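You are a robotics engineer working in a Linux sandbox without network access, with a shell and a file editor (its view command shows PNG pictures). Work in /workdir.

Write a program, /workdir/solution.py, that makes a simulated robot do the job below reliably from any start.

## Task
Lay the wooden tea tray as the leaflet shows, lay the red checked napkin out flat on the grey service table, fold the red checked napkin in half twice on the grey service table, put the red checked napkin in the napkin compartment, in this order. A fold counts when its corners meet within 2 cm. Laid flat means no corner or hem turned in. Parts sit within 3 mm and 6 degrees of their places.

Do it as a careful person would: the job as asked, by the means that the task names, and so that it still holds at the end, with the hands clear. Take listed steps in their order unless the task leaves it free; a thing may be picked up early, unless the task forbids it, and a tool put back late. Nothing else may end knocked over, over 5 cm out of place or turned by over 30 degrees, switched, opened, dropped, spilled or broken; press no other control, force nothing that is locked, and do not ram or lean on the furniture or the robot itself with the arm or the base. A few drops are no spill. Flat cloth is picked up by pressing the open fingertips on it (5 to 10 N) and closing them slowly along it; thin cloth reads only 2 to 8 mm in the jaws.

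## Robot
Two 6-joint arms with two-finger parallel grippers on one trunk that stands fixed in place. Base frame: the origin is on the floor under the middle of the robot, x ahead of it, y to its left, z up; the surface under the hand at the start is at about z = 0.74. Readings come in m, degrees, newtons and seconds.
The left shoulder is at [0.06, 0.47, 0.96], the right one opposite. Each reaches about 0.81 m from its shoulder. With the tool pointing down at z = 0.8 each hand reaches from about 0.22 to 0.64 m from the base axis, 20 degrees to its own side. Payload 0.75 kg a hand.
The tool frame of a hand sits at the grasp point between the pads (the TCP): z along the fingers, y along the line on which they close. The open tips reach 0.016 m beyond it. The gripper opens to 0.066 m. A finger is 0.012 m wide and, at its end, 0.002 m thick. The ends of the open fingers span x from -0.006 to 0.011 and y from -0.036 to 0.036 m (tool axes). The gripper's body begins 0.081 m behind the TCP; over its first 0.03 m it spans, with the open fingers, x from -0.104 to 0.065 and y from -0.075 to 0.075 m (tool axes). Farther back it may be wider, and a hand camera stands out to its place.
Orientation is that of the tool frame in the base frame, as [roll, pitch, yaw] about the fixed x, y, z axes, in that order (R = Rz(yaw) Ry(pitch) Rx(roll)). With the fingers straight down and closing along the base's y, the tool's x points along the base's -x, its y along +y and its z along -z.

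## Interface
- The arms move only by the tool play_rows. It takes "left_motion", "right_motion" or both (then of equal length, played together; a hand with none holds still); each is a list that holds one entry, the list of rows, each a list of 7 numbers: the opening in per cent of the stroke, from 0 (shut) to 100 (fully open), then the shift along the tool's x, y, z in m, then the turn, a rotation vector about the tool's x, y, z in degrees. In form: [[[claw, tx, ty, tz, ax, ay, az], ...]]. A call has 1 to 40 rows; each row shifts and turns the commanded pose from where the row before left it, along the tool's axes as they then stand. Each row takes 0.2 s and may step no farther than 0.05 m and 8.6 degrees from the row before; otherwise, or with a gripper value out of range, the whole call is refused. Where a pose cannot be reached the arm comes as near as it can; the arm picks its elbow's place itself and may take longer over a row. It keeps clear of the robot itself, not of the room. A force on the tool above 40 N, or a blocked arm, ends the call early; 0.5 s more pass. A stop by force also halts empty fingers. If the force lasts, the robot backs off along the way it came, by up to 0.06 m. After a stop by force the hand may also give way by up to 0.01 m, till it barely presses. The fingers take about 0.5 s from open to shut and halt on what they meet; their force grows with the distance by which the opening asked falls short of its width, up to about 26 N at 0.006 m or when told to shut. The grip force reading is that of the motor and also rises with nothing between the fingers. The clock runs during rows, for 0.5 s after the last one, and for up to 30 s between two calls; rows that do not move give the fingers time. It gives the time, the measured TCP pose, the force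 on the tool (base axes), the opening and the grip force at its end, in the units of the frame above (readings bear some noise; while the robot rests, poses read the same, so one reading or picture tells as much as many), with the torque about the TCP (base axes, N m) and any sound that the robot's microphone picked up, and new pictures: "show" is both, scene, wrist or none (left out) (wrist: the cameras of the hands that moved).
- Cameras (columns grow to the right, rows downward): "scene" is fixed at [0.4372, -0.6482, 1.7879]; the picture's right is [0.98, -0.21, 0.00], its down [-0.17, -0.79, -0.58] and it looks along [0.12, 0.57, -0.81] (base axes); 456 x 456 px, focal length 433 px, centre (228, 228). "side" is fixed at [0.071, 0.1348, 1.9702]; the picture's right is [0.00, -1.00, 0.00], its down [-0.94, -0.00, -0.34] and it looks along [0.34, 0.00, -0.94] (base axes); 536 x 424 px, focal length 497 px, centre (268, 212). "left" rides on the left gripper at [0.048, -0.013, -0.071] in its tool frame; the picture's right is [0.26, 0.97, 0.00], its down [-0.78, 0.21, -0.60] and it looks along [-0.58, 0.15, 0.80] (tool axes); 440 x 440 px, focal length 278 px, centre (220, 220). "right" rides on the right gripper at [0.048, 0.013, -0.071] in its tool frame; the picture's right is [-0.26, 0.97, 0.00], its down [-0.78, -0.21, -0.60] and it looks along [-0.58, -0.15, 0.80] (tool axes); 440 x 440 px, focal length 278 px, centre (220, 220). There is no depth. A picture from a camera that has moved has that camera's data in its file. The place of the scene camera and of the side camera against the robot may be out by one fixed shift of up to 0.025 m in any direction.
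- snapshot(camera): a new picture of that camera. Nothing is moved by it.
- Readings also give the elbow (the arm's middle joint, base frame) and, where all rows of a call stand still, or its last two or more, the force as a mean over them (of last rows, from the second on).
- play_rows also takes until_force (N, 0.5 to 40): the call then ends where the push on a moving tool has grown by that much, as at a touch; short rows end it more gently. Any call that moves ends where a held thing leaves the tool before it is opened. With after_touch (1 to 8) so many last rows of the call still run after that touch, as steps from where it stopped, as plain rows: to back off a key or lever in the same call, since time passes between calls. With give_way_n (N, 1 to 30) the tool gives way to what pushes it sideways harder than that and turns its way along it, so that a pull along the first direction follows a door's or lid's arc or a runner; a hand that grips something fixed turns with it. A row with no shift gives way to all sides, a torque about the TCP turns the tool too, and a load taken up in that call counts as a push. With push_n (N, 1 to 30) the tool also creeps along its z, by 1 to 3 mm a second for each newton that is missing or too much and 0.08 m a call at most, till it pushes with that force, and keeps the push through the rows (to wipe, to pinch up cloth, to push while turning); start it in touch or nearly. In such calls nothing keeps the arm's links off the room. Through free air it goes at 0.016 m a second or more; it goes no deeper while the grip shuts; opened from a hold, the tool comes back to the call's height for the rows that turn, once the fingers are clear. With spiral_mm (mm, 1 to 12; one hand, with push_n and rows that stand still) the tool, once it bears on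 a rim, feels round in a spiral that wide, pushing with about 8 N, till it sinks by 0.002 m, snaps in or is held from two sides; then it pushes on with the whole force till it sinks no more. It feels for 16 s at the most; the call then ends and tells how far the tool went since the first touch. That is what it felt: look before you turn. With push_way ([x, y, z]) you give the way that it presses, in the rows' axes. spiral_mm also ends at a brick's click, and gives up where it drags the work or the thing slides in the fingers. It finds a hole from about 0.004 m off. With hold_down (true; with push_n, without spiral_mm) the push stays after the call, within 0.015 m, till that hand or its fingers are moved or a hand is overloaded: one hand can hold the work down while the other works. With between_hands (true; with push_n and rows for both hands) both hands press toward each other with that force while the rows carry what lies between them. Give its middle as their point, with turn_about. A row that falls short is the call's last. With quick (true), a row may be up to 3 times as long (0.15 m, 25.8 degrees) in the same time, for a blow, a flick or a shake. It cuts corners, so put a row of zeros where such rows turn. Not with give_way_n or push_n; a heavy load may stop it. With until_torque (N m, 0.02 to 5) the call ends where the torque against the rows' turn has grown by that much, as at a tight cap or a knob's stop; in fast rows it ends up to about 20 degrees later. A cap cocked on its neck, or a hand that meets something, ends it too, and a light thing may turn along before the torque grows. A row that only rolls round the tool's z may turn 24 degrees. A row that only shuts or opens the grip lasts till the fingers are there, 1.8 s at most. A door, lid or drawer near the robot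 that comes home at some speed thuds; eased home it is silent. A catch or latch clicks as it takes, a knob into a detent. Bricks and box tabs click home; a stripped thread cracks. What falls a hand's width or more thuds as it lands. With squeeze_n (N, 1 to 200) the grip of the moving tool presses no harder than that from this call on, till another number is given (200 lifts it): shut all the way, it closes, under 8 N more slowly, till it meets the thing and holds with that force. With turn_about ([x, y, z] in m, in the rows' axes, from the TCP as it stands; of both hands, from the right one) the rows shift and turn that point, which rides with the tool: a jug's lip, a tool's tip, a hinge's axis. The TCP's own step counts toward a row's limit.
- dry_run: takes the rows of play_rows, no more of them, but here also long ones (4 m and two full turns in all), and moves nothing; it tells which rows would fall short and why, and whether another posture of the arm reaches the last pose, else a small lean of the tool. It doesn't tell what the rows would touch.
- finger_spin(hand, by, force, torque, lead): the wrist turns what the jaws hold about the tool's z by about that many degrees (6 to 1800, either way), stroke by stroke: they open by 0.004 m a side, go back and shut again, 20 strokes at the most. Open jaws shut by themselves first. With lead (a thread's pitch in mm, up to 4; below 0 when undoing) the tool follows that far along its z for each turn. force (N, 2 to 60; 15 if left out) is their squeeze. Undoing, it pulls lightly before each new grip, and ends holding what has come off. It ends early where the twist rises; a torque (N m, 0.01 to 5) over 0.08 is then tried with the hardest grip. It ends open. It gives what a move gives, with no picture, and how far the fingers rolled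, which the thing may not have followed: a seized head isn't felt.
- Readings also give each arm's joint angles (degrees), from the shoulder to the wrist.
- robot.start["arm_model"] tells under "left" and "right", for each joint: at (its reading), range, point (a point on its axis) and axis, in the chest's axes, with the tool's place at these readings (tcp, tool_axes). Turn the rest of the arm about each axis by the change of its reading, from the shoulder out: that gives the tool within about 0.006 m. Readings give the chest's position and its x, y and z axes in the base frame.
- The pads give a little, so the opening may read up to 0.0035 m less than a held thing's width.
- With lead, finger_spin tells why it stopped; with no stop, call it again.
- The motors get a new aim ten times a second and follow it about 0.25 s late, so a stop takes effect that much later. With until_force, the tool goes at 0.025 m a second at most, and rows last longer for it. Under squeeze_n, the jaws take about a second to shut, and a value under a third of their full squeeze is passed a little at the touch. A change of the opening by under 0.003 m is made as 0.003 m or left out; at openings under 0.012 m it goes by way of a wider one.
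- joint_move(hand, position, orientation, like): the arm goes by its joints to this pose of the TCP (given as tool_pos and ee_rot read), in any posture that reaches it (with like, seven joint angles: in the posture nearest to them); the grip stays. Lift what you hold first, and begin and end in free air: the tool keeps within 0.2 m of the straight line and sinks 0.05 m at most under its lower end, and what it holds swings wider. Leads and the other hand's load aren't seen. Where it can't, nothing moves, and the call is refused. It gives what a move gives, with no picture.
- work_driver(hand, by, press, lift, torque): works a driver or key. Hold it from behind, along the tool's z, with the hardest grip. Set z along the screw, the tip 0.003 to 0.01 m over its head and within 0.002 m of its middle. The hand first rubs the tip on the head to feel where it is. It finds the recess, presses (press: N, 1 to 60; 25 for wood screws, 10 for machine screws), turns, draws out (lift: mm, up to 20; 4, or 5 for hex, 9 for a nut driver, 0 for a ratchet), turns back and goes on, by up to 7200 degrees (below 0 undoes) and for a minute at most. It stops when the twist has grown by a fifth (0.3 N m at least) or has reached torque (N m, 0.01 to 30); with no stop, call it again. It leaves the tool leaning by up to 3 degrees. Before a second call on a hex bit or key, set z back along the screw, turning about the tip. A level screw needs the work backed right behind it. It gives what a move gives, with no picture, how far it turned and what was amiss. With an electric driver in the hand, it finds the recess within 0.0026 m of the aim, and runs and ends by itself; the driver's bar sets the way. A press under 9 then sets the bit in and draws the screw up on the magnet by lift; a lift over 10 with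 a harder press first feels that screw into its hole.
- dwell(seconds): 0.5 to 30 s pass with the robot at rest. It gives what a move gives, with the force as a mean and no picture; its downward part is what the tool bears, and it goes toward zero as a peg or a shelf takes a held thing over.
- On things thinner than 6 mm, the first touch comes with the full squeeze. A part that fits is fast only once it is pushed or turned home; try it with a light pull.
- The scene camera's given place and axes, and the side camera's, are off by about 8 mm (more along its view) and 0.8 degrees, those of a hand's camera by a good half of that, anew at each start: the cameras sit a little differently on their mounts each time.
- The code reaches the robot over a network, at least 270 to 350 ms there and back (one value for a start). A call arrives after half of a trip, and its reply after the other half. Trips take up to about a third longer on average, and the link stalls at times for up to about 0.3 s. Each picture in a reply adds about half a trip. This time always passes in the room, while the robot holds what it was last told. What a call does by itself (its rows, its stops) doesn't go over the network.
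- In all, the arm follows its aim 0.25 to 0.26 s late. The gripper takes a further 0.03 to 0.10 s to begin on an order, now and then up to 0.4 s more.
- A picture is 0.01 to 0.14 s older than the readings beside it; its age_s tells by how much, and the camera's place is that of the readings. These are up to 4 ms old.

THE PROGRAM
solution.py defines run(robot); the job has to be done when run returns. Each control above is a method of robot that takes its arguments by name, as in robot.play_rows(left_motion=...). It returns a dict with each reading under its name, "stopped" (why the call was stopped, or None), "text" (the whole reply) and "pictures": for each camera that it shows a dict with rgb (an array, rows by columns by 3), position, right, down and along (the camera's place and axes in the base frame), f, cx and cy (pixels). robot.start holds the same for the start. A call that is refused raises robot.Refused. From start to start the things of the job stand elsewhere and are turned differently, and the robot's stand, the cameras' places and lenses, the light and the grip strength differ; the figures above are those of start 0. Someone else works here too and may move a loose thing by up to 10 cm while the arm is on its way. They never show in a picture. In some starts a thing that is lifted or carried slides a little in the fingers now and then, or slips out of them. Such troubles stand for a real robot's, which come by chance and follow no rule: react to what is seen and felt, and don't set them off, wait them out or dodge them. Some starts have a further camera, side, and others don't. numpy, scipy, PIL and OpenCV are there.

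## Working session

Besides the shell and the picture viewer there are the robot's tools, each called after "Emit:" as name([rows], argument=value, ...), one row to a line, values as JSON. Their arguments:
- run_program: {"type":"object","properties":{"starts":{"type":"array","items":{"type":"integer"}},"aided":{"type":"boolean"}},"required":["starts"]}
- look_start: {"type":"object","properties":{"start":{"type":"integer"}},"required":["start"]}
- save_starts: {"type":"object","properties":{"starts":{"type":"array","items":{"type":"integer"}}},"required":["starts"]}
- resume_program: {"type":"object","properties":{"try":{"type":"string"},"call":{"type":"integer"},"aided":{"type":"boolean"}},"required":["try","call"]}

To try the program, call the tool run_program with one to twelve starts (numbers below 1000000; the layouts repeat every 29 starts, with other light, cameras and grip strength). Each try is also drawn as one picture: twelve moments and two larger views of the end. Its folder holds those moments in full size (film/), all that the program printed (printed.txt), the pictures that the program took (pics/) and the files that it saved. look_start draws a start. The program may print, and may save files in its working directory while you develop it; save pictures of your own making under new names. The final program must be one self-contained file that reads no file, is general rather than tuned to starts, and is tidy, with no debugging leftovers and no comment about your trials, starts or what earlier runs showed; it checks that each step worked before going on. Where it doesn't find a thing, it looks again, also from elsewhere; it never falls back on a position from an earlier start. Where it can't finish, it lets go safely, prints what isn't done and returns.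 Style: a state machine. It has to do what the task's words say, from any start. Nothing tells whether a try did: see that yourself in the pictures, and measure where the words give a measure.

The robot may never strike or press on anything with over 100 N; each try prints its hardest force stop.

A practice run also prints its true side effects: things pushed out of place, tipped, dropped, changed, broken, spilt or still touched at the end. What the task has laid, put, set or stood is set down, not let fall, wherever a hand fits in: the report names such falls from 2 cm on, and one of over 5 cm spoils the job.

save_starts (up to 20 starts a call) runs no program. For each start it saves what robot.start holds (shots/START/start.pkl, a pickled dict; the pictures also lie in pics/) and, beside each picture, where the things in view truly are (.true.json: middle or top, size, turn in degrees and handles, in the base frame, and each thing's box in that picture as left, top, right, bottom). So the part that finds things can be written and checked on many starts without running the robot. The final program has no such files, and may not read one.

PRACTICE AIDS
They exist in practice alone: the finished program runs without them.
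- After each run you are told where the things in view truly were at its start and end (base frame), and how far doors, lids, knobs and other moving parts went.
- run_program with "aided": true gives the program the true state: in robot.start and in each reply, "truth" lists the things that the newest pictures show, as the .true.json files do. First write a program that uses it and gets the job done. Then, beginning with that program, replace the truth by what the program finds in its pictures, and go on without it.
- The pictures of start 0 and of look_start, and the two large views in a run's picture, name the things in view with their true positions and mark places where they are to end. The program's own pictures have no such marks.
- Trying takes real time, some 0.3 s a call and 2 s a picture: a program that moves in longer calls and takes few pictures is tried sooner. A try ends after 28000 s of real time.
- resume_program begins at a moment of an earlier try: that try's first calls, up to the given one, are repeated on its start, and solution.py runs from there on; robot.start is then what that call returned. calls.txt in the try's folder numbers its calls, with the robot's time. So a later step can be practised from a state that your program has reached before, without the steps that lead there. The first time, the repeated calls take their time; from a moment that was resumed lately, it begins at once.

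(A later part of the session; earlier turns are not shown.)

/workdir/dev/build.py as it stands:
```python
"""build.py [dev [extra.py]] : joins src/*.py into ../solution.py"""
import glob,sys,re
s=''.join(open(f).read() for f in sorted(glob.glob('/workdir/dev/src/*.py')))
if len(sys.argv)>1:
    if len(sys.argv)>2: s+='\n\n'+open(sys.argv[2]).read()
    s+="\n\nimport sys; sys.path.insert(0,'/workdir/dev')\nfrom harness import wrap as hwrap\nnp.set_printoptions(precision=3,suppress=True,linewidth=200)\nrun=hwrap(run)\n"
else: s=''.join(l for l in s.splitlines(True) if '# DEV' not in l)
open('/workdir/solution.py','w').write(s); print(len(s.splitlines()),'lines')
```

```bash
cd /workdir/dev/src; cat j_tea.py y_job.py; cat ../harness.py
```

```text
# ---------------------------------------------------------------- moving the tea things

SEARCH_SPOTS = ((0.34, 0.32), (0.6, 0.34), (0.42, 0.5), (0.62, 0.48), (0.36, 0.08))


def upright(pose):
    return Pose(pose.p, spin(bearing(pose.R[:, 0])))


class Waiter:
    """Finds, carries and sets down the tea things, and keeps track of where they stand."""

    def __init__(self, rig, tray):
        self.rig, self.room = rig, Room(tray, {})
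        self.laid = []

    def look_from(self, hand, pose):
        self.rig.travel(hand, pose, opening=FULL_OPENING, rest=1, show=True)
        return self.rig.views[hand]

    def look_at(self, hand, target, distance, roll=0):
        return self.look_from(hand, best_viewpoint(self.rig[hand], self.room, target, distance, roll))

    def note_parts(self, view, near, span, sure=1.05):
        """Notes the loose parts that one picture shows on the table; gives those that it found."""
        found = {}
        for part in PARTS:
            if part not in self.laid:
                certainty, pose = spot_part(view, part, at_height(near, TABLE_Z), span)
                if certainty > sure:
                    found[part] = Pose(pose.p, self.room.parts.get(part, pose).R)
        self.room.parts.update(found)
        return found

    def search(self, wanted):
        """Looks over the table from one place after another until these parts are found; gives those that are not."""
        missing = set(wanted)
        for roll, spot in product((0, 90, -90), SEARCH_SPOTS):
            if missing:
                target = at_height(spot, TABLE_Z + 0.03)
                missing -= set(self.note_parts(self.look_at("left", target, 0.33, roll), target, 0.22))
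        for part in missing:
            self.room.parts.pop(part, None)
        return missing

    def locate(self, hand, part):
        """Looks at a part from close above, the pot from as many sides as it takes to be sure of its handle."""
        sightings = []
        for roll in (0, 60, -60, 120):
            last = self.room.parts[part]
            view = self.look_at(hand, last([0, 0, part.height]), 0.21, roll)
            if last.p[2] < TABLE_Z + 0.015:
                self.note_parts(view, last.p, 0.2)
            certainty, pose = spot_part(view, part, self.room.parts[part].p, 0.03)
            if certainty > 0.9:
                sightings = [seen for seen in sightings if norm(seen[1].p - pose.p) < 0.006] + [(view, pose)]
                pose, lead = turn_pot(sightings) if part is POT else (pose, np.inf)
                self.room.parts[part] = pose
                if lead > 5:
                    return pose
        raise Trouble(f"the {part.name} is not where it was")

    def reach_for(self, hand, part, goal, keep_turn):
        """Brings the open hand close over a part that still stands there; gives its pose and the grips for it."""
        for _ in range(3):
            source = self.locate(hand, part)
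            cost, take, put = plan_grip(hand, part, source, goal, self.room.without(part, *self.base_of(part)), keep_turn)
            if cost > 25:
                raise Trouble(f"the {hand} hand can't take the {part.name} there")
            view = self.look_from(hand, Pose(source([0, 0, part.height]) - take.R @ (TIP + [0, 0, 0.04]), take.R))
            certainty, pose = spot_part(view, part, source.p, 0.012)
            print('   near',part.name,'%.2f'%certainty,np.round((pose.p-source.p)*1000,1),'cost %.1f'%cost)  # DEV
            if certainty > 0.8 and norm(pose.p - source.p) < 0.012:
                return Pose(pose.p, source.R), take.shifted(pose.p - source.p), put
        raise Trouble(f"the {part.name} doesn't stay where it is")

    def base_of(self, part):
        return (POT, INFUSER) if part in (INFUSER, LID) and POT in self.laid else ()

    def take(self, hand, part, source, take):
        """Grips a part and lifts it a little; gives its pose in the tool frame."""
        rig, arm, above = self.rig, self.rig[hand], part.height - part.grip_height + 0.007
        rig.go(hand, take.raised(above + 0.012), take.raised(above + 0.004), opening=part.opening, step=0.015, rest=1)
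        rig.settle({hand: take.raised(above)}, 0.0012, 3)
        stopped = rig.go(hand, take, step=0.008, rest=1)
        rig.settle({hand: take}, 0.0012, 1)
        print('   take',np.round((arm.pose(TIP)-take(TIP))*1000,1),stopped)  # DEV
        if stopped or norm(arm.pose(TIP) - take(TIP)) > 0.005:
            raise Trouble(f"the hand doesn't get down round the {part.name}")
        rig.grip([hand], min(part.width + 0.003, part.opening), 2)
        rig.grip([hand], 0.0, 1)
        held = arm.pose.inverse() @ source
        held.p[1] *= bool(part.grip_aside)
        self.room.parts[part] = source
        self.carry(hand, part, held, [take.raised(0.008), take.raised(0.018)], 0.01)
        return self.in_hand(hand, part, held, 0.006)

    def carry(self, hand, part, held, route, step):
        """Follows a route with a part in the hand, and makes sure that it is still there."""
        arm = self.rig[hand]
        stopped = self.rig.go(hand, *route, step=step, rest=1, show=True)
        if stopped or abs(arm.opening - part.width) > 0.006:
            self.room.parts[part] = upright(Pose(at_height((arm.pose @ held).p, TABLE_Z), (arm.pose @ held).R))
            raise Trouble(f"the {part.name} is not in the hand ({stopped})")

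    def in_hand(self, hand, part, held, span):
        """The held part's pose in the tool frame, as the latest picture shows it."""
        view, tool = self.rig.views[hand], self.rig[hand].pose
        expected = tool @ held
        start = Pose(spot_part(view, part, expected.p, span)[1].p, expected.R) if span else expected
        fit = fit_part(view, part, start, 2.0)
        pose = fit.pose if fit.support > 0.55 and norm(fit.pose.p - expected.p) < 0.01 else expected
        if part is POT:
            turned, lead = turn_pot([(view, pose)], 14)
            pose = turned if lead > 3 else pose
        print('   held w%.1f'%(self.rig[hand].opening*1000),'%.2f %.2f'%(fit.support,fit.seen),np.round((fit.pose.p-expected.p)*1000,1),np.round(turn_vector(pose.R@expected.R.T),1))  # DEV
        return tool.inverse() @ pose

    def lower(self, hand, part, put, precise):
        """Brings a held part in line over its place, coming down all the while, and sets it there."""
        rig, arm = self.rig, self.rig[hand]
        for height in (0.008, 0.005, 0.003, 0.0015, 0.0, 0.0) if precise else ():
            rig.go(hand, put.raised(part.entry + height), step=0.012, rest=1)
            print('   low',np.round((arm.pose(TIP)-put(TIP))*1000,1))  # DEV
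            if height < 0.004 and norm(level(arm.pose(TIP) - put(TIP))) < 0.0007:
                break
        rig.go(hand, put.raised(part.release if precise else -0.004), step=0.006, rest=1, show=precise)
        print('   set',np.round((arm.pose(TIP)-put(TIP))*1000,1),arm.force)  # DEV

    def let_go(self, hand, part):
        arm = self.rig[hand]
        self.rig.grip([hand], min(part.width + 0.016, FULL_OPENING), 3)
        self.rig.go(hand, arm.pose.raised(part.height - part.grip_height + 0.02), step=0.012)

    def move(self, hand, part, goal, precise):
        """Takes a part from where it stands to a goal; if precise, in line to a millimetre and turned as the goal."""
        keep_turn = precise and part is POT
        self.rig.robot.tag=f'{hand} {part.name} reach'  # DEV
        source, take, put = self.reach_for(hand, part, goal, keep_turn)
        goal = goal if keep_turn else Pose(goal.p, put.R @ take.R.T @ source.R)
        self.rig.robot.tag=f'{hand} {part.name} take'  # DEV
        held = self.take(hand, part, source, take)
        self.rig.robot.tag=f'{hand} {part.name} carry'  # DEV
        route = [put.raised(part.entry + 0.015)]
        if norm(level(goal.p - source.p)) > 0.02:
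            route = low_route(hand, part, held, self.rig[hand].pose, put, self.room.without(part))
        self.carry(hand, part, held, route, 0.025)
        held = self.in_hand(hand, part, held, 0.0)
        self.rig.robot.tag=f'{hand} {part.name} set'  # DEV
        self.lower(hand, part, goal @ held.inverse(), precise)
        self.room.parts[part] = goal
        self.let_go(hand, part)

    def handover_spot(self):
        """A free spot beside the tray that both hands reach."""
        middle = np.array([max(self.room.tray.p[0] - 0.08, 0.32), 0.01, TABLE_Z + 0.001])
        spots = [middle + [dx, dy, 0] for dx, dy in ((0, 0), (0.05, 0), (-0.03, 0.03), (0.04, 0.05))]
        return Pose(min(spots, key=lambda spot: self.room.rise(spot[None], np.array([0.09]))))

    def place_of(self, part):
        if part in (INFUSER, LID):
            return self.room.parts[POT].shifted(part.place - POT.place)
        return self.room.tray @ Pose(part.place, spin(HANDLE_BEARING))

    def follow_tray(self, view):
        """Takes over the tray's pose from a picture if that plainly shows it elsewhere."""
        known = self.room.tray
        fit = fit_tray(view, known, (6, 4, 3, 2))
        if fit.support < 0.45:
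            fit = fit_tray(view, spot_tray(view, known.p, 0.12))
        mats = np.array([LARGE_MAT, SMALL_MAT])
        print('  tray %.2f'%fit.support,np.round((fit.pose(mats)-known(mats))*1000,1).tolist())  # DEV
        if fit.support > 0.5 and np.abs(fit.pose(mats) - known(mats))[:, :2].max() > 0.003:
            self.room.tray = upright(Pose(at_height(fit.pose.p, TABLE_Z), fit.pose.R))

    def in_place(self, part):
        """Looks at a part on the tray; tells whether it sits in its place."""
        self.rig.robot.tag=f'check {part.name}'  # DEV
        view = self.look_at("right", self.place_of(part)([0, 0, part.height]), 0.14 if part is LID else 0.19)
        if part in (POT, CUP):
            self.follow_tray(view)
        goal = self.place_of(part)
        if part is LID:
            fit = fit_outline(view, lambda _: circles(LID), goal, [0.002] * 3 + [4, 4, 0], (3, 2, 2))
            certainty, pose = fit.support / 0.65, fit.pose
        else:
            certainty, pose = spot_part(view, part, goal.p, 0.03)
        pose = turn_pot([(view, Pose(pose.p, goal.R))], 30)[0] if part is POT else Pose(pose.p, goal.R)
        miss, twist = pose.p - goal.p, turn_vector(pose.R @ goal.R.T)[2]
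        print('  check',part.name,'%.2f'%certainty,np.round(miss*1000,1),'%.1f'%twist)  # DEV
        if certainty > 0.9:
            self.room.parts[part] = Pose(at_height(pose.p, goal.p[2]), pose.R)
        limit = 0.0018 if part in (POT, CUP) else 0.003
        return certainty > 0.9 and norm(level(miss)) < limit and abs(miss[2]) < 0.003 and abs(twist) < 3.5


# ---------------------------------------------------------------- the job as a state machine

HOME = {"left": Pose(np.array([0.33, 0.40, 1.08]), turn([0, 15, 0]) @ DOWN),
        "right": Pose(np.array([0.30, -0.33, 1.05]), turn([0, 12, 0]) @ DOWN)}
PARKED = {"left": Pose(np.array([0.32, 0.42, 0.96]), DOWN), "right": Pose(np.array([0.30, -0.40, 0.96]), DOWN)}
TRAY_VIEWS = {"right": [(0.28, 0, 60), (0.22, 20, 20), (0.22, 0, -25), (0.28, 0, -70)],
              "left": [(0.36, 35, -60), (0.42, 20, 0), (0.34, 35, 60), (0.30, 40, 125)]}
TRAY_SEARCH = ((0.45, -0.25), (0.45, -0.45), (0.45, -0.05))


def survey(rig):
    """Finds the tray, and with it the true places of the hand cameras and the arms' joint offsets."""
    tray, sightings, mounts = None, [], {hand: [] for hand in HANDS}

    def sight(hand, near, span):
        arm = rig[hand]
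        mounts[hand].append(locate_camera(rig.views[hand].picture, arm.given_mount, FULL_OPENING))
        arm.mount = max(mounts[hand], key=lambda found: found[1])[0]
        view = arm.view(rig.views[hand].picture)
        fit = fit_tray(view, spot_tray(view, near, span))
        if fit.support < 0.8 or fit.seen < 0.3:
            return tray
        sightings.append((hand, arm.reading, view, fit))
        return calibrate(rig, sightings, tray or upright(Pose(at_height(fit.pose.p, TABLE_Z), fit.pose.R)))

    rig.follow({hand: [HOME[hand]] for hand in HANDS}, opening=FULL_OPENING, step=0.04, rest=1, show=True)
    tray = sight("right", at_height(TRAY_SEARCH[0], TABLE_Z), 0.25)
    for spot in TRAY_SEARCH:
        if tray is None:
            rig.travel("right", viewpoint(rig["right"], at_height(spot, TABLE_Z), 0.34), rest=1, show=True)
            tray = sight("right", at_height(spot, TABLE_Z), 0.25)
    if tray is None:
        raise Trouble("the tray is not in sight")
    for hand, views in TRAY_VIEWS.items():
        for distance, lean, roll in views:
            pose = viewpoint(rig[hand], tray([0.05, 0, 0.01]), distance, lean, roll)
            if pose:
                rig.travel(hand, pose, rest=1, show=True)
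                tray = sight(hand, tray.p, 0.08)
        rig.go(hand, rig[hand].pose.raised(0.04), PARKED[hand], step=0.04)
    if min(sum(seen[0] == hand for seen in sightings) for hand in HANDS) < 2:
        raise Trouble("too few clear pictures of the tray")
    return tray


class Job:
    """Each state is a method that does one step, checks it, and names the state that follows."""

    def __init__(self, robot):
        self.rig = Rig(robot)
        self.waiter = None
        self.corrections = Counter()

    @property
    def part(self):
        return next((part for part in PARTS if part not in self.waiter.laid), None)

    def park(self, hand):
        if norm(self.rig[hand].pose.p - PARKED[hand].p) > 0.03:
            self.rig.travel(hand, PARKED[hand], opening=FULL_OPENING)

    def find_tray(self):
        self.waiter = Waiter(self.rig, survey(self.rig))
        self.rig.robot.note(cal={h:(self.rig[h].offsets,self.rig[h].shift,self.rig[h].mount.p,self.rig[h].mount.R) for h in HANDS},tray=(self.waiter.room.tray.p,self.waiter.room.tray.R))  # DEV
        return "find_parts"

    def find_parts(self):
        self.park("right")
        self.rig.robot.tag='survey parts'  # DEV
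        missing = self.waiter.search(part for part in PARTS if part not in self.waiter.laid)
        if self.part in missing:
            raise Trouble(f"the {self.part.name} is not in sight")
        return "next_part"

    def next_part(self):
        if self.part is None:
            return "finish"
        if self.part not in self.waiter.room.parts:
            return "find_parts"
        near_right = norm(level(self.waiter.room.parts[self.part].p - SHOULDERS["right"])) < 0.64
        return "place_part" if near_right else "hand_over"

    def hand_over(self):
        self.park("right")
        self.waiter.move("left", self.part, self.waiter.handover_spot(), precise=False)
        return "place_part"

    def place_part(self):
        self.park("left")
        self.waiter.move("right", self.part, self.waiter.place_of(self.part), precise=True)
        return "check_part"

    def check_part(self):
        part = self.part
        if not self.waiter.in_place(part):
            self.corrections[part] += 1
            if self.corrections[part] <= 4:
                return "place_part"
            print(f"The {part.name} is not quite in its place.")
        self.waiter.laid.append(part)
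        return "next_part"

    def finish(self):
        for hand in HANDS:
            self.park(hand)
        return "done"

    def let_go(self):
        """Opens both hands where they are and lifts them clear."""
        for hand in HANDS:
            arm = self.rig[hand]
            if arm.pose.p[2] < TRAVEL_HEIGHT:
                self.rig.grip([hand], min(max(arm.claw, arm.opening + 0.016), FULL_OPENING), 2)
                self.rig.go(hand, Pose(at_height(arm.pose.p, TRAVEL_HEIGHT), arm.pose.R), step=0.015)


AFTER_TROUBLE = {"hand_over": "find_parts", "place_part": "find_parts"}


def run(robot):
    job, state, troubles = Job(robot), "find_tray", Counter()
    while state != "done":
        print('STATE',state,'t %.0f'%robot.last['time'],'n',robot.n)  # DEV
        try:
            state = getattr(job, state)()
        except (Trouble, robot.Refused) as trouble:
            print(f"{state}: {trouble}")
            job.let_go()
            troubles[state] += 1
            if troubles[state] > 3:
                print(f"Not done: the job stops at the step {state}.")
                state = "done" if state == "finish" else "finish"
            else:
                state = AFTER_TROUBLE.get(state, state)
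"""Development only: records every reply of the robot."""
import pickle, time, sys, traceback, numpy as np, cv2
class Rec:
    def __init__(s,robot):
        s._r=robot; s.truth={}; s.fresh={}; s.start=robot.start; s.Refused=robot.Refused; s.log=[]; s.tag='start'; s.n=0; s.last=robot.start
        s._add('start',{},robot.start,0)
    def _add(s,name,kw,r,dt):
        e={k:v for k,v in r.items() if k!='pictures'}
        e['pictures']={c:dict({k:v for k,v in p.items() if k!='rgb'},png=cv2.imencode('.png',p['rgb'],[cv2.IMWRITE_PNG_COMPRESSION,1])[1]) for c,p in r.get('pictures',{}).items()}
        e.update(call=name,kw=kw,tag=s.tag,real=dt,n=s.n)
        if name=='snapshot':
            for k,v in s.last.items():
                if k not in e: e[k]=v
        else: s.last={k:v for k,v in r.items() if k not in('pictures','truth')}
        if 'truth' in r: s.truth={**s.truth,**{t['name']:t for t in r['truth']}}; s.fresh={t['name']:t for t in r['truth']}
        s.log.append(e)
    def note(s,**kw): s.log[-1].setdefault('notes',{}).update(kw)
    def __getattr__(s,name):
        f=getattr(s._r,name)
        def g(**kw):
            t=time.time(); r=f(**kw); s.n+=1; s._add(name,kw,r,time.time()-t); return r
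        return g
    def save(s): pickle.dump(s.log,open('log.pkl','wb'))
def wrap(fn):
    def run(robot):
        r=Rec(robot); out=sys.stdout; f=open('out.txt','w'); sys.stdout=f; t=time.time()
        try: fn(r)
        except Exception: traceback.print_exc(file=f); traceback.print_exc(file=out)
        finally:
            sys.stdout=out; f.close(); r.save()
            L=open('out.txt').read().strip().split('\n'); print(L[-1][:200],'| real %.0f'%(time.time()-t))
    return run
```

```bash
cd /workdir/dev; python3 build.py dev; python3 -c "
print([ (s, s%29) for s in range(116,145)])"
```

```text
1378 lines
[(116, 0), (117, 1), (118, 2), (119, 3), (120, 4), (121, 5), (122, 6), (123, 7), (124, 8), (125, 9), (126, 10), (127, 11), (128, 12), (129, 13), (130, 14), (131, 15), (132, 16), (133, 17), (134, 18), (135, 19), (136, 20), (137, 21), (138, 22), (139, 23), (140, 24), (141, 25), (142, 26), (143, 27), (144, 28)]
```

Emit:
run_program(starts=[119,120,127,134,140,142,118,121,130,136,144,123], aided=true)

```text
start 119: the program ran to its end; ended at 168 s after 51 calls; force stops 0; side effects: none; picture: runs/020_start119/film.png
truly, at the start (base frame, m): small steel teapot middle [0.762, 0.454, 0.78], turned 132.0 degrees; tea infuser middle [0.436, 0.349, 0.764], turned -46.0 degrees; teapot lid middle [0.539, 0.218, 0.755], turned -156.0 degrees; clay cup middle [0.579, 0.334, 0.771], turned -178.0 degrees; red checked napkin middle [0.46, 0.023, 0.74], its own corners [[0.298, 0.195, 0.741], [0.291, -0.128, 0.741], [0.613, -0.142, 0.741], [0.621, 0.181, 0.741]], 100% lying open; grey service table top [0.62, 0.04, 0.74], turned -90.0 degrees; napkin compartment top [0.419, -0.305, 0.746], turned -90.0 degrees; wooden tea tray middle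 [0.488, -0.305, 0.753], turned -90.0 degrees
truly, at the end (base frame, m): small steel teapot middle [0.762, 0.454, 0.78], turned 132.0 degrees; tea infuser middle [0.436, 0.349, 0.764], turned -46.0 degrees; teapot lid middle [0.539, 0.218, 0.755], turned -156.0 degrees; clay cup middle [0.579, 0.334, 0.771], turned -178.0 degrees; red checked napkin middle [0.46, 0.023, 0.74], its own corners [[0.298, 0.195, 0.741], [0.291, -0.128, 0.741], [0.613, -0.142, 0.741], [0.621, 0.181, 0.741]], 100% lying open; grey service table top [0.62, 0.04, 0.74], turned -90.0 degrees; napkin compartment top [0.419, -0.305, 0.746], turned -90.0 degrees; wooden tea tray middle [0.488, -0.305, 0.753], turned -90.0 degrees
STATE finish t 165 n 50 | real 230

start 120: the program ran to its end; ended at 414 s after 210 calls; force stops 0; side effects: none; picture: runs/020_start120/film.png
truly, at the start (base frame, m): small steel teapot middle [0.674, 0.226, 0.78], turned 164.0 degrees; tea infuser middle [0.432, 0.202, 0.764], turned 110.0 degrees; teapot lid middle [0.312, 0.279, 0.755], turned -58.0 degrees; clay cup middle [0.292, 0.39, 0.771], turned -156.0 degrees; red checked napkin middle [0.374, 0.016, 0.74], its own corners [[0.199, 0.174, 0.741], [0.218, -0.148, 0.741], [0.541, -0.136, 0.741], [0.522, 0.187, 0.741]], 100% lying open; grey service table top [0.52, 0.04, 0.74], turned -90.0 degrees; napkin compartment top [0.319, -0.305, 0.746], turned -90.0 degrees; wooden tea tray middle [0.388, -0.305, 0.753], turned -90.0 degrees; tea tray leaflet middle [0.714, -0.095, 0.873], turned -101.0 degrees
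truly, at the end (base frame, m): small steel teapot middle [0.493, -0.347, 0.788], turned -90.0 degrees; tea infuser middle [0.494, -0.344, 0.797], turned 63.0 degrees; teapot lid middle [0.494, -0.343, 0.829], turned -118.0 degrees; clay cup middle [0.492, -0.232, 0.779], turned 159.0 degrees; red checked napkin middle [0.374, 0.016, 0.74], its own corners [[0.199, 0.174, 0.741], [0.218, -0.148, 0.741], [0.541, -0.136, 0.741], [0.522, 0.187, 0.741]], 100% lying open; grey service table top [0.52, 0.04, 0.74], turned -90.0 degrees; napkin compartment top [0.319, -0.305, 0.746], turned -90.0 degrees; wooden tea tray middle [0.388, -0.305, 0.753], turned -90.0 degrees
STATE finish t 411 n 209 | real 652

start 127: the program ran to its end; ended at 545 s after 237 calls; force stops 1, the hardest at 45 N; side effects: none; picture: runs/020_start127/film.png
truly, at the start (base frame, m): small steel teapot middle [0.554, 0.366, 0.78], turned 119.0 degrees; tea infuser middle [0.407, 0.376, 0.764], turned -174.0 degrees; teapot lid middle [0.228, 0.207, 0.755], turned -99.0 degrees; clay cup middle [0.293, 0.43, 0.771], turned -39.0 degrees; red checked napkin middle [0.421, 0.075, 0.74], its own corners [[0.322, 0.29, 0.741], [0.212, -0.014, 0.741], [0.514, -0.13, 0.741], [0.624, 0.174, 0.741]], 100% lying open; grey service table top [0.52, 0.04, 0.74], turned -90.0 degrees; napkin compartment top [0.319, -0.305, 0.746], turned -90.0 degrees; wooden tea tray middle [0.388, -0.305, 0.753], turned -90.0 degrees
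truly, at the end (base frame, m): small steel teapot middle [0.5, -0.341, 0.788], turned -93.0 degrees; tea infuser middle [0.501, -0.338, 0.797], turned 90.0 degrees; teapot lid middle [0.228, 0.207, 0.755], turned -99.0 degrees; clay cup middle [0.293, 0.43, 0.771], turned -39.0 degrees; red checked napkin middle [0.421, 0.075, 0.74], its own corners [[0.322, 0.29, 0.741], [0.212, -0.014, 0.741], [0.514, -0.13, 0.741], [0.624, 0.174, 0.741]], 100% lying open; grey service table top [0.52, 0.04, 0.74], turned -90.0 degrees; napkin compartment top [0.319, -0.305, 0.746], turned -90.0 degrees; wooden tea tray middle [0.388, -0.305, 0.753], turned -90.0 degrees; tea tray leaflet middle [0.698, -0.271, 0.873], turned -88.0 degrees
STATE finish t 539 n 236 | real 813

start 134: the program ran to its end; ended at 487 s after 202 calls; force stops 0; side effects: none; picture: runs/020_start134/film.png
truly, at the start (base frame, m): small steel teapot middle [0.497, 0.481, 0.78], turned 83.0 degrees; tea infuser middle [0.475, 0.278, 0.764], turned 87.0 degrees; teapot lid middle [0.439, 0.614, 0.755], turned -130.0 degrees; clay cup middle [0.295, 0.311, 0.771], turned -60.0 degrees; red checked napkin middle [0.394, 0.062, 0.74], its own corners [[0.315, 0.284, 0.741], [0.189, -0.007, 0.715], [0.465, -0.132, 0.771], [0.604, 0.142, 0.741]], 100% lying open; grey service table top [0.57, 0.09, 0.74], turned -90.0 degrees; napkin compartment top [0.369, -0.255, 0.746], turned -90.0 degrees; wooden tea tray middle [0.438, -0.255, 0.753], turned -90.0 degrees
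truly, at the end (base frame, m): small steel teapot middle [0.548, -0.29, 0.788], turned -94.0 degrees; tea infuser middle [0.549, -0.287, 0.797], turned 18.0 degrees; teapot lid middle [0.439, 0.614, 0.755], turned -130.0 degrees; clay cup middle [0.295, 0.311, 0.771], turned -60.0 degrees; red checked napkin middle [0.394, 0.062, 0.74], its own corners [[0.315, 0.284, 0.741], [0.189, -0.007, 0.715], [0.465, -0.132, 0.771], [0.604, 0.142, 0.741]], 100% lying open; grey service table top [0.57, 0.09, 0.74], turned -90.0 degrees; napkin compartment top [0.369, -0.255, 0.746], turned -90.0 degrees; wooden tea tray middle [0.438, -0.255, 0.753], turned -90.0 degrees
STATE finish t 482 n 200 | real 725

start 140: the program ran to its end; ended at 502 s after 252 calls; force stops 0; side effects: none; picture: runs/020_start140/film.png
truly, at the start (base frame, m): small steel teapot middle [0.588, 0.442, 0.78], turned 53.0 degrees; tea infuser middle [0.51, 0.288, 0.764], turned 6.0 degrees; teapot lid middle [0.339, 0.27, 0.755], turned -105.0 degrees; clay cup middle [0.45, 0.42, 0.771], turned -104.0 degrees; red checked napkin middle [0.435, 0.051, 0.741], its own corners [[0.327, 0.257, 0.755], [0.231, -0.048, 0.741], [0.538, -0.149, 0.741], [0.632, 0.159, 0.741]], 100% lying open; grey service table top [0.52, 0.04, 0.74], turned -90.0 degrees; napkin compartment top [0.319, -0.305, 0.746], turned -90.0 degrees; wooden tea tray middle [0.388, -0.305, 0.753], turned -90.0 degrees; tea tray leaflet middle [0.697, -0.17, 0.873], turned -91.0 degrees
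truly, at the end (base frame, m): small steel teapot middle [0.49, -0.339, 0.788], turned -82.0 degrees; tea infuser middle [0.489, -0.337, 0.797], turned -67.0 degrees; teapot lid middle [0.49, -0.337, 0.833], turned -167.0 degrees; clay cup middle [0.49, -0.231, 0.779], turned -172.0 degrees; red checked napkin middle [0.435, 0.051, 0.74], its own corners [[0.326, 0.258, 0.741], [0.232, -0.048, 0.741], [0.538, -0.149, 0.741], [0.632, 0.16, 0.741]], 100% lying open; grey service table top [0.52, 0.04, 0.74], turned -90.0 degrees; napkin compartment top [0.319, -0.305, 0.746], turned -90.0 degrees; wooden tea tray middle [0.388, -0.305, 0.753], turned -90.0 degrees
STATE finish t 500 n 251 | real 765

start 142: the program ran to its end; ended at 549 s after 216 calls; force stops 0; side effects: none; picture: runs/020_start142/film.png
truly, at the start (base frame, m): small steel teapot middle [0.636, 0.304, 0.78], turned -27.0 degrees; tea infuser middle [0.452, 0.38, 0.764], turned -48.0 degrees; teapot lid middle [0.402, 0.245, 0.755], turned 105.0 degrees; clay cup middle [0.494, 0.513, 0.771], turned -38.0 degrees; red checked napkin middle [0.466, 0.052, 0.741], its own corners [[0.382, 0.26, 0.777], [0.255, -0.024, 0.74], [0.547, -0.157, 0.741], [0.673, 0.14, 0.741]], 100% lying open; grey service table top [0.62, 0.04, 0.74], turned -90.0 degrees; napkin compartment top [0.419, -0.305, 0.746], turned -90.0 degrees
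truly, at the end (base frame, m): small steel teapot middle [0.599, -0.344, 0.788], turned -92.0 degrees; tea infuser middle [0.599, -0.342, 0.797], turned -130.0 degrees; teapot lid middle [0.402, 0.245, 0.755], turned 105.0 degrees; clay cup middle [0.494, 0.513, 0.771], turned -38.0 degrees; red checked napkin middle [0.466, 0.052, 0.741], its own corners [[0.387, 0.258, 0.775], [0.255, -0.024, 0.74], [0.547, -0.157, 0.741], [0.672, 0.142, 0.741]], 100% lying open; grey service table top [0.62, 0.04, 0.74], turned -90.0 degrees; napkin compartment top [0.419, -0.305, 0.746], turned -90.0 degrees; wooden tea tray middle [0.488, -0.305, 0.753], turned -90.0 degrees
STATE finish t 543 n 214 | real 816

start 118: the program ran to its end; ended at 484 s after 249 calls; force stops 0; side effects: none; picture: runs/020_start118/film.png
truly, at the start (base frame, m): small steel teapot middle [0.498, 0.237, 0.78], turned -171.0 degrees; tea infuser middle [0.292, 0.216, 0.764], turned 12.0 degrees; teapot lid middle [0.288, 0.348, 0.755], turned 26.0 degrees; clay cup middle [0.427, 0.385, 0.771], turned -132.0 degrees; red checked napkin middle [0.414, 0.011, 0.74], its own corners [[0.22, 0.147, 0.741], [0.278, -0.171, 0.741], [0.597, -0.12, 0.741], [0.539, 0.198, 0.741]], 100% lying open; grey service table top [0.52, 0.04, 0.74], turned -90.0 degrees; napkin compartment top [0.319, -0.305, 0.746], turned -90.0 degrees; wooden tea tray middle [0.388, -0.305, 0.753], turned -90.0 degrees; tea tray leaflet middle [0.705, -0.183, 0.873], turned -98.0 degrees
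truly, at the end (base frame, m): small steel teapot middle [0.488, -0.342, 0.788], turned -85.0 degrees; tea infuser middle [0.489, -0.339, 0.797], turned -25.0 degrees; teapot lid middle [0.489, -0.339, 0.829], turned -72.0 degrees; clay cup middle [0.491, -0.231, 0.779], turned 149.0 degrees; red checked napkin middle [0.414, 0.011, 0.74], its own corners [[0.22, 0.147, 0.741], [0.278, -0.171, 0.741], [0.597, -0.12, 0.741], [0.539, 0.198, 0.741]], 100% lying open; grey service table top [0.52, 0.04, 0.74], turned -90.0 degrees; napkin compartment top [0.319, -0.305, 0.746], turned -90.0 degrees; wooden tea tray middle [0.388, -0.305, 0.753], turned -90.0 degrees
STATE finish t 481 n 248 | real 755

start 121: the program ran to its end; ended at 519 s after 270 calls; force stops 0; side effects: none; picture: runs/020_start121/film.png
truly, at the start (base frame, m): small steel teapot middle [0.539, 0.492, 0.78], turned -147.0 degrees; tea infuser middle [0.453, 0.294, 0.764], turned 158.0 degrees; teapot lid middle [0.654, 0.266, 0.755], turned 88.0 degrees; clay cup middle [0.313, 0.293, 0.771], turned 84.0 degrees; red checked napkin middle [0.437, 0.047, 0.741], its own corners [[0.22, 0.139, 0.741], [0.346, -0.134, 0.779], [0.644, -0.043, 0.741], [0.521, 0.255, 0.741]], 100% lying open; grey service table top [0.57, 0.09, 0.74], turned -90.0 degrees; napkin compartment top [0.369, -0.255, 0.746], turned -90.0 degrees; wooden tea tray middle [0.438, -0.255, 0.753], turned -90.0 degrees
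truly, at the end (base frame, m): small steel teapot middle [0.54, -0.289, 0.788], turned -95.0 degrees; tea infuser middle [0.54, -0.286, 0.797], turned 76.0 degrees; teapot lid middle [0.541, -0.286, 0.832], turned 10.0 degrees; clay cup middle [0.541, -0.181, 0.779], turned 47.0 degrees; red checked napkin middle [0.437, 0.047, 0.741], its own corners [[0.22, 0.139, 0.741], [0.346, -0.134, 0.779], [0.644, -0.043, 0.741], [0.521, 0.255, 0.741]], 100% lying open; grey service table top [0.57, 0.09, 0.74], turned -90.0 degrees; napkin compartment top [0.369, -0.255, 0.746], turned -90.0 degrees; wooden tea tray middle [0.438, -0.255, 0.753], turned -90.0 degrees
STATE finish t 517 n 269 | real 834

start 130: the program ran to its end; ended at 589 s after 314 calls; force stops 0; side effects: none; picture: runs/020_start130/film.png
truly, at the start (base frame, m): small steel teapot middle [0.459, 0.448, 0.78], turned -82.0 degrees; tea infuser middle [0.294, 0.391, 0.764], turned 102.0 degrees; teapot lid middle [0.433, 0.311, 0.755], turned 35.0 degrees; clay cup middle [0.323, 0.486, 0.771], turned -23.0 degrees; red checked napkin middle [0.386, 0.087, 0.74], its own corners [[0.193, 0.219, 0.729], [0.252, -0.097, 0.741], [0.57, -0.041, 0.741], [0.509, 0.276, 0.741]], 100% lying open; grey service table top [0.57, 0.09, 0.74], turned -90.0 degrees; napkin compartment top [0.369, -0.255, 0.746], turned -90.0 degrees; wooden tea tray middle [0.438, -0.255, 0.753], turned -90.0 degrees
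truly, at the end (base frame, m): small steel teapot middle [0.539, -0.291, 0.788], turned -91.0 degrees; tea infuser middle [0.54, -0.288, 0.797], turned 34.0 degrees; teapot lid middle [0.54, -0.289, 0.829], turned -43.0 degrees; clay cup middle [0.544, -0.181, 0.779], turned -54.0 degrees; red checked napkin middle [0.386, 0.087, 0.74], its own corners [[0.193, 0.219, 0.729], [0.252, -0.097, 0.741], [0.57, -0.042, 0.741], [0.509, 0.276, 0.741]], 100% lying open; grey service table top [0.57, 0.09, 0.74], turned -90.0 degrees; napkin compartment top [0.369, -0.255, 0.746], turned -90.0 degrees; wooden tea tray middle [0.438, -0.255, 0.753], turned -90.0 degrees
STATE finish t 586 n 313 | real 876

start 136: the program ran to its end; ended at 556 s after 227 calls; force stops 0; side effects: none; picture: runs/020_start136/film.png
truly, at the start (base frame, m): small steel teapot middle [0.459, 0.215, 0.78], turned 3.0 degrees; tea infuser middle [0.386, 0.431, 0.764], turned -5.0 degrees; teapot lid middle [0.298, 0.382, 0.755], turned -87.0 degrees; clay cup middle [0.388, 0.331, 0.771], turned 57.0 degrees; red checked napkin middle [0.396, 0.002, 0.74], its own corners [[0.203, 0.14, 0.741], [0.258, -0.179, 0.741], [0.578, -0.131, 0.741], [0.523, 0.188, 0.741]], 100% lying open; grey service table top [0.52, 0.04, 0.74], turned -90.0 degrees; napkin compartment top [0.319, -0.305, 0.746], turned -90.0 degrees; wooden tea tray middle [0.388, -0.305, 0.753], turned -90.0 degrees
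truly, at the end (base frame, m): small steel teapot middle [0.495, -0.345, 0.788], turned -92.0 degrees; tea infuser middle [0.494, -0.343, 0.797], turned -83.0 degrees; teapot lid middle [0.298, 0.382, 0.755], turned -87.0 degrees; clay cup middle [0.388, 0.331, 0.771], turned 57.0 degrees; red checked napkin middle [0.396, 0.002, 0.74], its own corners [[0.203, 0.14, 0.741], [0.258, -0.179, 0.741], [0.578, -0.131, 0.741], [0.523, 0.188, 0.741]], 100% lying open; grey service table top [0.52, 0.04, 0.74], turned -90.0 degrees; napkin compartment top [0.319, -0.305, 0.746], turned -90.0 degrees; wooden tea tray middle [0.388, -0.305, 0.753], turned -90.0 degrees
STATE finish t 550 n 226 | real 800

start 144: the program ran to its end; ended at 549 s after 199 calls; force stops 1, the hardest at 40 N; side effects: none; picture: runs/020_start144/film.png
truly, at the start (base frame, m): small steel teapot middle [0.592, 0.358, 0.78], turned -107.0 degrees; tea infuser middle [0.626, 0.217, 0.764], turned 9.0 degrees; teapot lid middle [0.415, 0.261, 0.755], turned -173.0 degrees; clay cup middle [0.378, 0.404, 0.771], turned 146.0 degrees; red checked napkin middle [0.478, 0.005, 0.74], its own corners [[0.278, 0.13, 0.741], [0.352, -0.184, 0.746], [0.668, -0.116, 0.741], [0.594, 0.198, 0.741]], 100% lying open; grey service table top [0.62, 0.04, 0.74], turned -90.0 degrees; napkin compartment top [0.419, -0.305, 0.746], turned -90.0 degrees; wooden tea tray middle [0.488, -0.305, 0.753], turned -90.0 degrees
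truly, at the end (base frame, m): small steel teapot middle [0.598, -0.343, 0.788], turned -91.0 degrees; tea infuser middle [0.598, -0.341, 0.797], turned -60.0 degrees; teapot lid middle [0.415, 0.261, 0.755], turned -173.0 degrees; clay cup middle [0.378, 0.404, 0.771], turned 146.0 degrees; red checked napkin middle [0.491, -0.004, 0.741], its own corners [[0.299, 0.112, 0.741], [0.356, -0.179, 0.746], [0.667, -0.132, 0.741], [0.611, 0.186, 0.741]], 97% lying open; grey service table top [0.62, 0.04, 0.74], turned -90.0 degrees; napkin compartment top [0.42, -0.302, 0.746], turned -91.0 degrees; wooden tea tray middle [0.489, -0.303, 0.753], turned -91.0 degrees
STATE finish t 543 n 197 | real 808

start 123: the program ran to its end; ended at 634 s after 267 calls; force stops 1, the hardest at 40 N; side effects: none; picture: runs/020_start123/film.png
truly, at the start (base frame, m): small steel teapot middle [0.444, 0.266, 0.78], turned -73.0 degrees; tea infuser middle [0.314, 0.29, 0.764], turned 110.0 degrees; teapot lid middle [0.454, 0.403, 0.755], turned -89.0 degrees; clay cup middle [0.693, 0.258, 0.771], turned 122.0 degrees; red checked napkin middle [0.438, 0.034, 0.74], its own corners [[0.239, 0.162, 0.741], [0.31, -0.154, 0.741], [0.626, -0.089, 0.741], [0.555, 0.226, 0.741]], 100% lying open; grey service table top [0.52, 0.04, 0.74], turned -90.0 degrees; napkin compartment top [0.319, -0.305, 0.746], turned -90.0 degrees; wooden tea tray middle [0.388, -0.305, 0.753], turned -90.0 degrees; tea tray leaflet middle [0.751, -0.067, 0.873], turned -90.0 degrees
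truly, at the end (base frame, m): small steel teapot middle [0.497, -0.34, 0.788], turned -87.0 degrees; tea infuser middle [0.498, -0.337, 0.797], turned 37.0 degrees; teapot lid middle [0.454, 0.403, 0.755], turned -89.0 degrees; clay cup middle [0.693, 0.258, 0.771], turned 122.0 degrees; red checked napkin middle [0.438, 0.034, 0.74], its own corners [[0.239, 0.162, 0.741], [0.31, -0.154, 0.741], [0.626, -0.089, 0.741], [0.555, 0.226, 0.741]], 100% lying open; grey service table top [0.52, 0.04, 0.74], turned -90.0 degrees; napkin compartment top [0.319, -0.305, 0.746], turned -90.0 degrees; wooden tea tray middle [0.388, -0.305, 0.753], turned -90.0 degrees
STATE finish t 628 n 266 | real 920
```

```bash
cd /workdir/runs; cat 020_start120/out.txt; echo ======; cat 020_start119/out.txt
```

```text
STATE find_tray t 0 n 0
STATE find_parts t 42 n 11
STATE next_part t 48 n 13
STATE hand_over t 48 n 13
   near teapot 1.28 [-1.  -0.2  0.6] cost 5.8
   take [1.6 2.  0.1] None
   held w15.1 0.47 0.21 [15.8 -2.   1.1] [0. 0. 0.]
   held w15.1 0.24 0.23 [-0.   1.   0.4] [0. 0. 0.]
   set [ 0.7 -1.  -1.1] [-0.1 -0.8 -0.1]
STATE place_part t 75 n 26
   near teapot 1.51 [-0.5  0.2  0.5] cost 1.9
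   take [-0.6 -0.1  0.8] None
   held w14.8 0.20 0.51 [-11.5  -2.9   0.8] [0. 0. 0.]
   held w14.8 0.20 0.42 [ 2.  -0.3  0.6] [0. 0. 0.]
   low [ 0.5  1.1 11.2]
   low [ 0.5 -0.1  8.5]
   low [ 0.1 -0.1  6.4]
   set [-0.1  0.3  0.2] [0.2 0.3 5.8]
STATE check_part t 113 n 43
  tray 0.73 [[-0.2, -0.1, 0.1], [-0.3, -0.1, -0.3]]
  check teapot 1.51 [-1.4  2.4 -0.7] -2.0
STATE place_part t 119 n 44
   near teapot 1.51 [-0.3  0.6  0.8] cost 0.7
   take [ 0.4 -0.  -0.5] None
   held w14.4 0.36 0.37 [2.7 0.1 0.2] [0. 0. 0.]
   held w14.4 0.38 0.38 [ 2.6  0.7 -0.7] [0. 0. 0.]
   low [ 0.2  0.3 13.3]
   low [-1.1 -0.3  6.2]
   low [1.  0.3 6.4]
   low [ 0.4 -0.3  4.9]
   set [-0.5 -1.1  1.1] [-2.  -2.1  6.8]
STATE check_part t 148 n 63
  tray 0.76 [[-0.1, -0.0, -0.2], [-0.1, -0.1, -0.5]]
  check teapot 1.48 [ 1.6 -3.1 -1.1] -2.9
STATE place_part t 150 n 64
   near teapot 1.49 [-0.4  0.2  1.1] cost 0.7
   take [-0.5  0.4  0.5] None
   held w14.8 0.24 0.37 [-1.6 -3.   0.8] [-0.  -0.  -4.5]
   held w14.8 0.19 0.38 [-1.  -0.6  0.8] [-0.  -0.   1.3]
   low [ 2.  -0.5 12.7]
   low [0.1 0.6 7.8]
   low [-0.3  0.6  6.5]
   set [0.9 0.4 1.2] [-1.6 -0.2  6.7]
STATE check_part t 174 n 79
  tray 0.73 [[-0.2, -0.3, 0.1], [-0.1, -0.3, -0.4]]
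  check teapot 1.53 [-0.5  3.6 -0.8] -3.4
STATE place_part t 176 n 80
   near teapot 1.55 [-0.7  0.4  0.8] cost 0.6
   take [-1.1  0.2 -0.9] None
   held w14.8 0.25 0.38 [-2.9 -5.7  1.4] [-0.  -0.  -0.9]
   held w14.8 0.23 0.36 [-0.   0.2  2.6] [-0.  -0.  -0.3]
   low [ 1.5  2.1 13.4]
   low [ 0.7 -0.9  7.3]
   low [0.  0.1 6.1]
   set [-0.2  1.2  0.8] [-0.6  0.2  5. ]
STATE check_part t 201 n 96
  tray 0.70 [[-0.5, 0.0, 0.2], [-0.2, 0.0, -0.5]]
  check teapot 1.39 [-3.5  2.9 -0.8] 2.5
STATE place_part t 203 n 97
   near teapot 1.53 [-0.1  0.5  1.1] cost 0.6
   take [-0.3  0.1  0.8] None
   held w14.4 0.42 0.38 [ 1.2 -0.3  0.1] [0. 0. 0.]
   held w14.4 0.43 0.37 [ 1.5 -1.2  0. ] [0. 0. 0.]
   low [ 0.6  1.1 11.4]
   low [-0.   0.4  8.7]
   low [-0.2 -0.3  5.7]
   set [ 0.7 -0.4  1.3] [-2.2  0.2  7.8]
STATE check_part t 227 n 112
  tray 0.75 [[-0.0, -0.1, -0.1], [0.0, -0.1, -0.3]]
  check teapot 1.53 [ 2.7 -2.5 -0.8] 0.6
The teapot is not quite in its place.
STATE next_part t 230 n 113
STATE hand_over t 230 n 113
   near infuser 1.73 [ 0.4 -0.1  0.1] cost 0.0
   take [-0.7 -0.1 -0.3] None
   held w56.9 0.89 0.89 [ 1.1 -0.6  0.4] [-0.3 -0.6 -0. ]
   held w56.5 0.93 0.89 [ 0.5  0.1 -0.6] [ 0.3 -0.5 -0. ]
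   set [ 0.5  0.2 -2.5] [-0.7  1.2  3.3]
STATE place_part t 254 n 126
   near infuser 1.58 [-0.3 -0.1  0. ] cost 0.1
   take [1.8 2.5 1.2] None
   held w55.1 0.89 0.92 [ 0.3 -1.8  0.4] [-0.7 -1.   0. ]
   held w55.1 0.86 0.92 [-0.3 -0.1  0.1] [-0.2  0.3 -0. ]
   low [ 1.5  0.5 58.9]
   low [ 0.3 -0.3 54.5]
   low [ 0.4  0.4 53.2]
   set [-0.4  0.3 13.6] [1.4 0.9 1. ]
STATE check_part t 291 n 145
  check infuser 1.44 [0.3 0.2 0.3] 0.0
STATE next_part t 292 n 146
STATE hand_over t 292 n 146
   near lid 1.59 [ 0.7 -0.6  0.2] cost 0.0
   take [-0.6  0.4 -1. ] None
   held w14.0 0.92 0.54 [ 1.  -0.8 -0.3] [-0.3 -0.2 -0. ]
   held w14.0 0.94 0.54 [-0.   0.1  0.2] [-0.1 -0.   0. ]
   set [ 1.2 -2.3 -2.6] [-3.   4.1  2.2]
STATE place_part t 318 n 161
   near lid 1.68 [ 0.4  0.  -0.3] cost 0.1
   take [ 0.6 -1.2 -0.9] None
   held w14.4 0.20 0.83 [ 13.4 -50.   -0.2] [0. 0. 0.]
   held w14.4 0.77 0.44 [-0.2 -0.1 -0.8] [-0.7  0.1 -0. ]
   low [-0.7 -0.1 17.3]
   low [ 1.2  0.3 16. ]
   low [-0.2  0.3 11.6]
   set [1.8 1.1 6. ] [-1.3 -0.3  6. ]
STATE check_part t 352 n 178
  check lid 1.51 [0.6 0.6 0.1] 0.0
STATE next_part t 353 n 179
STATE hand_over t 353 n 179
   near cup 1.61 [-1.  -0.3  2.1] cost 0.0
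   take [ 0.3 -1.  -0.6] None
   held w56.2 0.78 0.78 [0.1 0.5 1.5] [ 0.2 -0.4 -0. ]
   held w56.2 0.90 0.78 [ 0. -0. -0.] [-0.  -0.1  0. ]
   set [ 0.5  0.4 -2.8] [-1.1  1.7  7.4]
STATE place_part t 378 n 192
   near cup 1.66 [-0.7 -0.5  1.5] cost 0.3
   take [-1.   0.4 -0.3] None
   held w55.8 0.16 0.77 [10.6 -1.2 -0.9] [0. 0. 0.]
   held w55.8 0.72 0.82 [0.3 0.1 0.2] [-0.2  0.1 -0. ]
   low [ 1.   2.3 13. ]
   low [-0.5  0.4  7.4]
   low [0.3 0.3 6.5]
   set [ 0.9 -0.2  0.4] [-0.5 -0.1  8.3]
STATE check_part t 409 n 208
  tray 0.61 [[0.0, -0.1, 0.4], [0.2, -0.1, -0.2]]
  check cup 1.59 [ 1.6 -0.4 -1.3] 0.0
STATE next_part t 411 n 209
STATE finish t 411 n 209
======
STATE find_tray t 0 n 0
STATE find_parts t 39 n 10
STATE next_part t 45 n 12
STATE hand_over t 45 n 12
   near teapot 0.60 [-16.7   1.1   2.4] cost 10.6
   near teapot 0.59 [-17.3   0.6   2.6] cost 10.6
   near teapot 0.53 [-18.4   0.1   3.3] cost 10.6
hand_over: the teapot doesn't stay where it is
STATE find_parts t 70 n 20
STATE next_part t 76 n 22
STATE hand_over t 76 n 22
   near teapot 0.59 [-17.1   0.8   2.7] cost 10.6
   near teapot 0.58 [-17.6   0.9   2.6] cost 10.6
   near teapot 0.58 [-17.6   0.8   3.5] cost 10.6
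hand_over: the teapot doesn't stay where it is
STATE find_parts t 102 n 30
STATE next_part t 108 n 32
STATE hand_over t 108 n 32
   near teapot 0.59 [-16.4   0.5   3.2] cost 10.6
   near teapot 0.64 [-17.1   0.4   3.1] cost 10.6
   near teapot 0.57 [-16.5   0.2   2.8] cost 10.6
hand_over: the teapot doesn't stay where it is
STATE find_parts t 133 n 40
STATE next_part t 140 n 42
STATE hand_over t 140 n 42
   near teapot 0.59 [-16.    0.4   2.5] cost 10.6
   near teapot 0.55 [-16.6   0.5   2.9] cost 10.6
   near teapot 0.57 [-18.5   1.3   3.9] cost 10.6
hand_over: the teapot doesn't stay where it is
Not done: the job stops at the step hand_over.
STATE finish t 165 n 50
```

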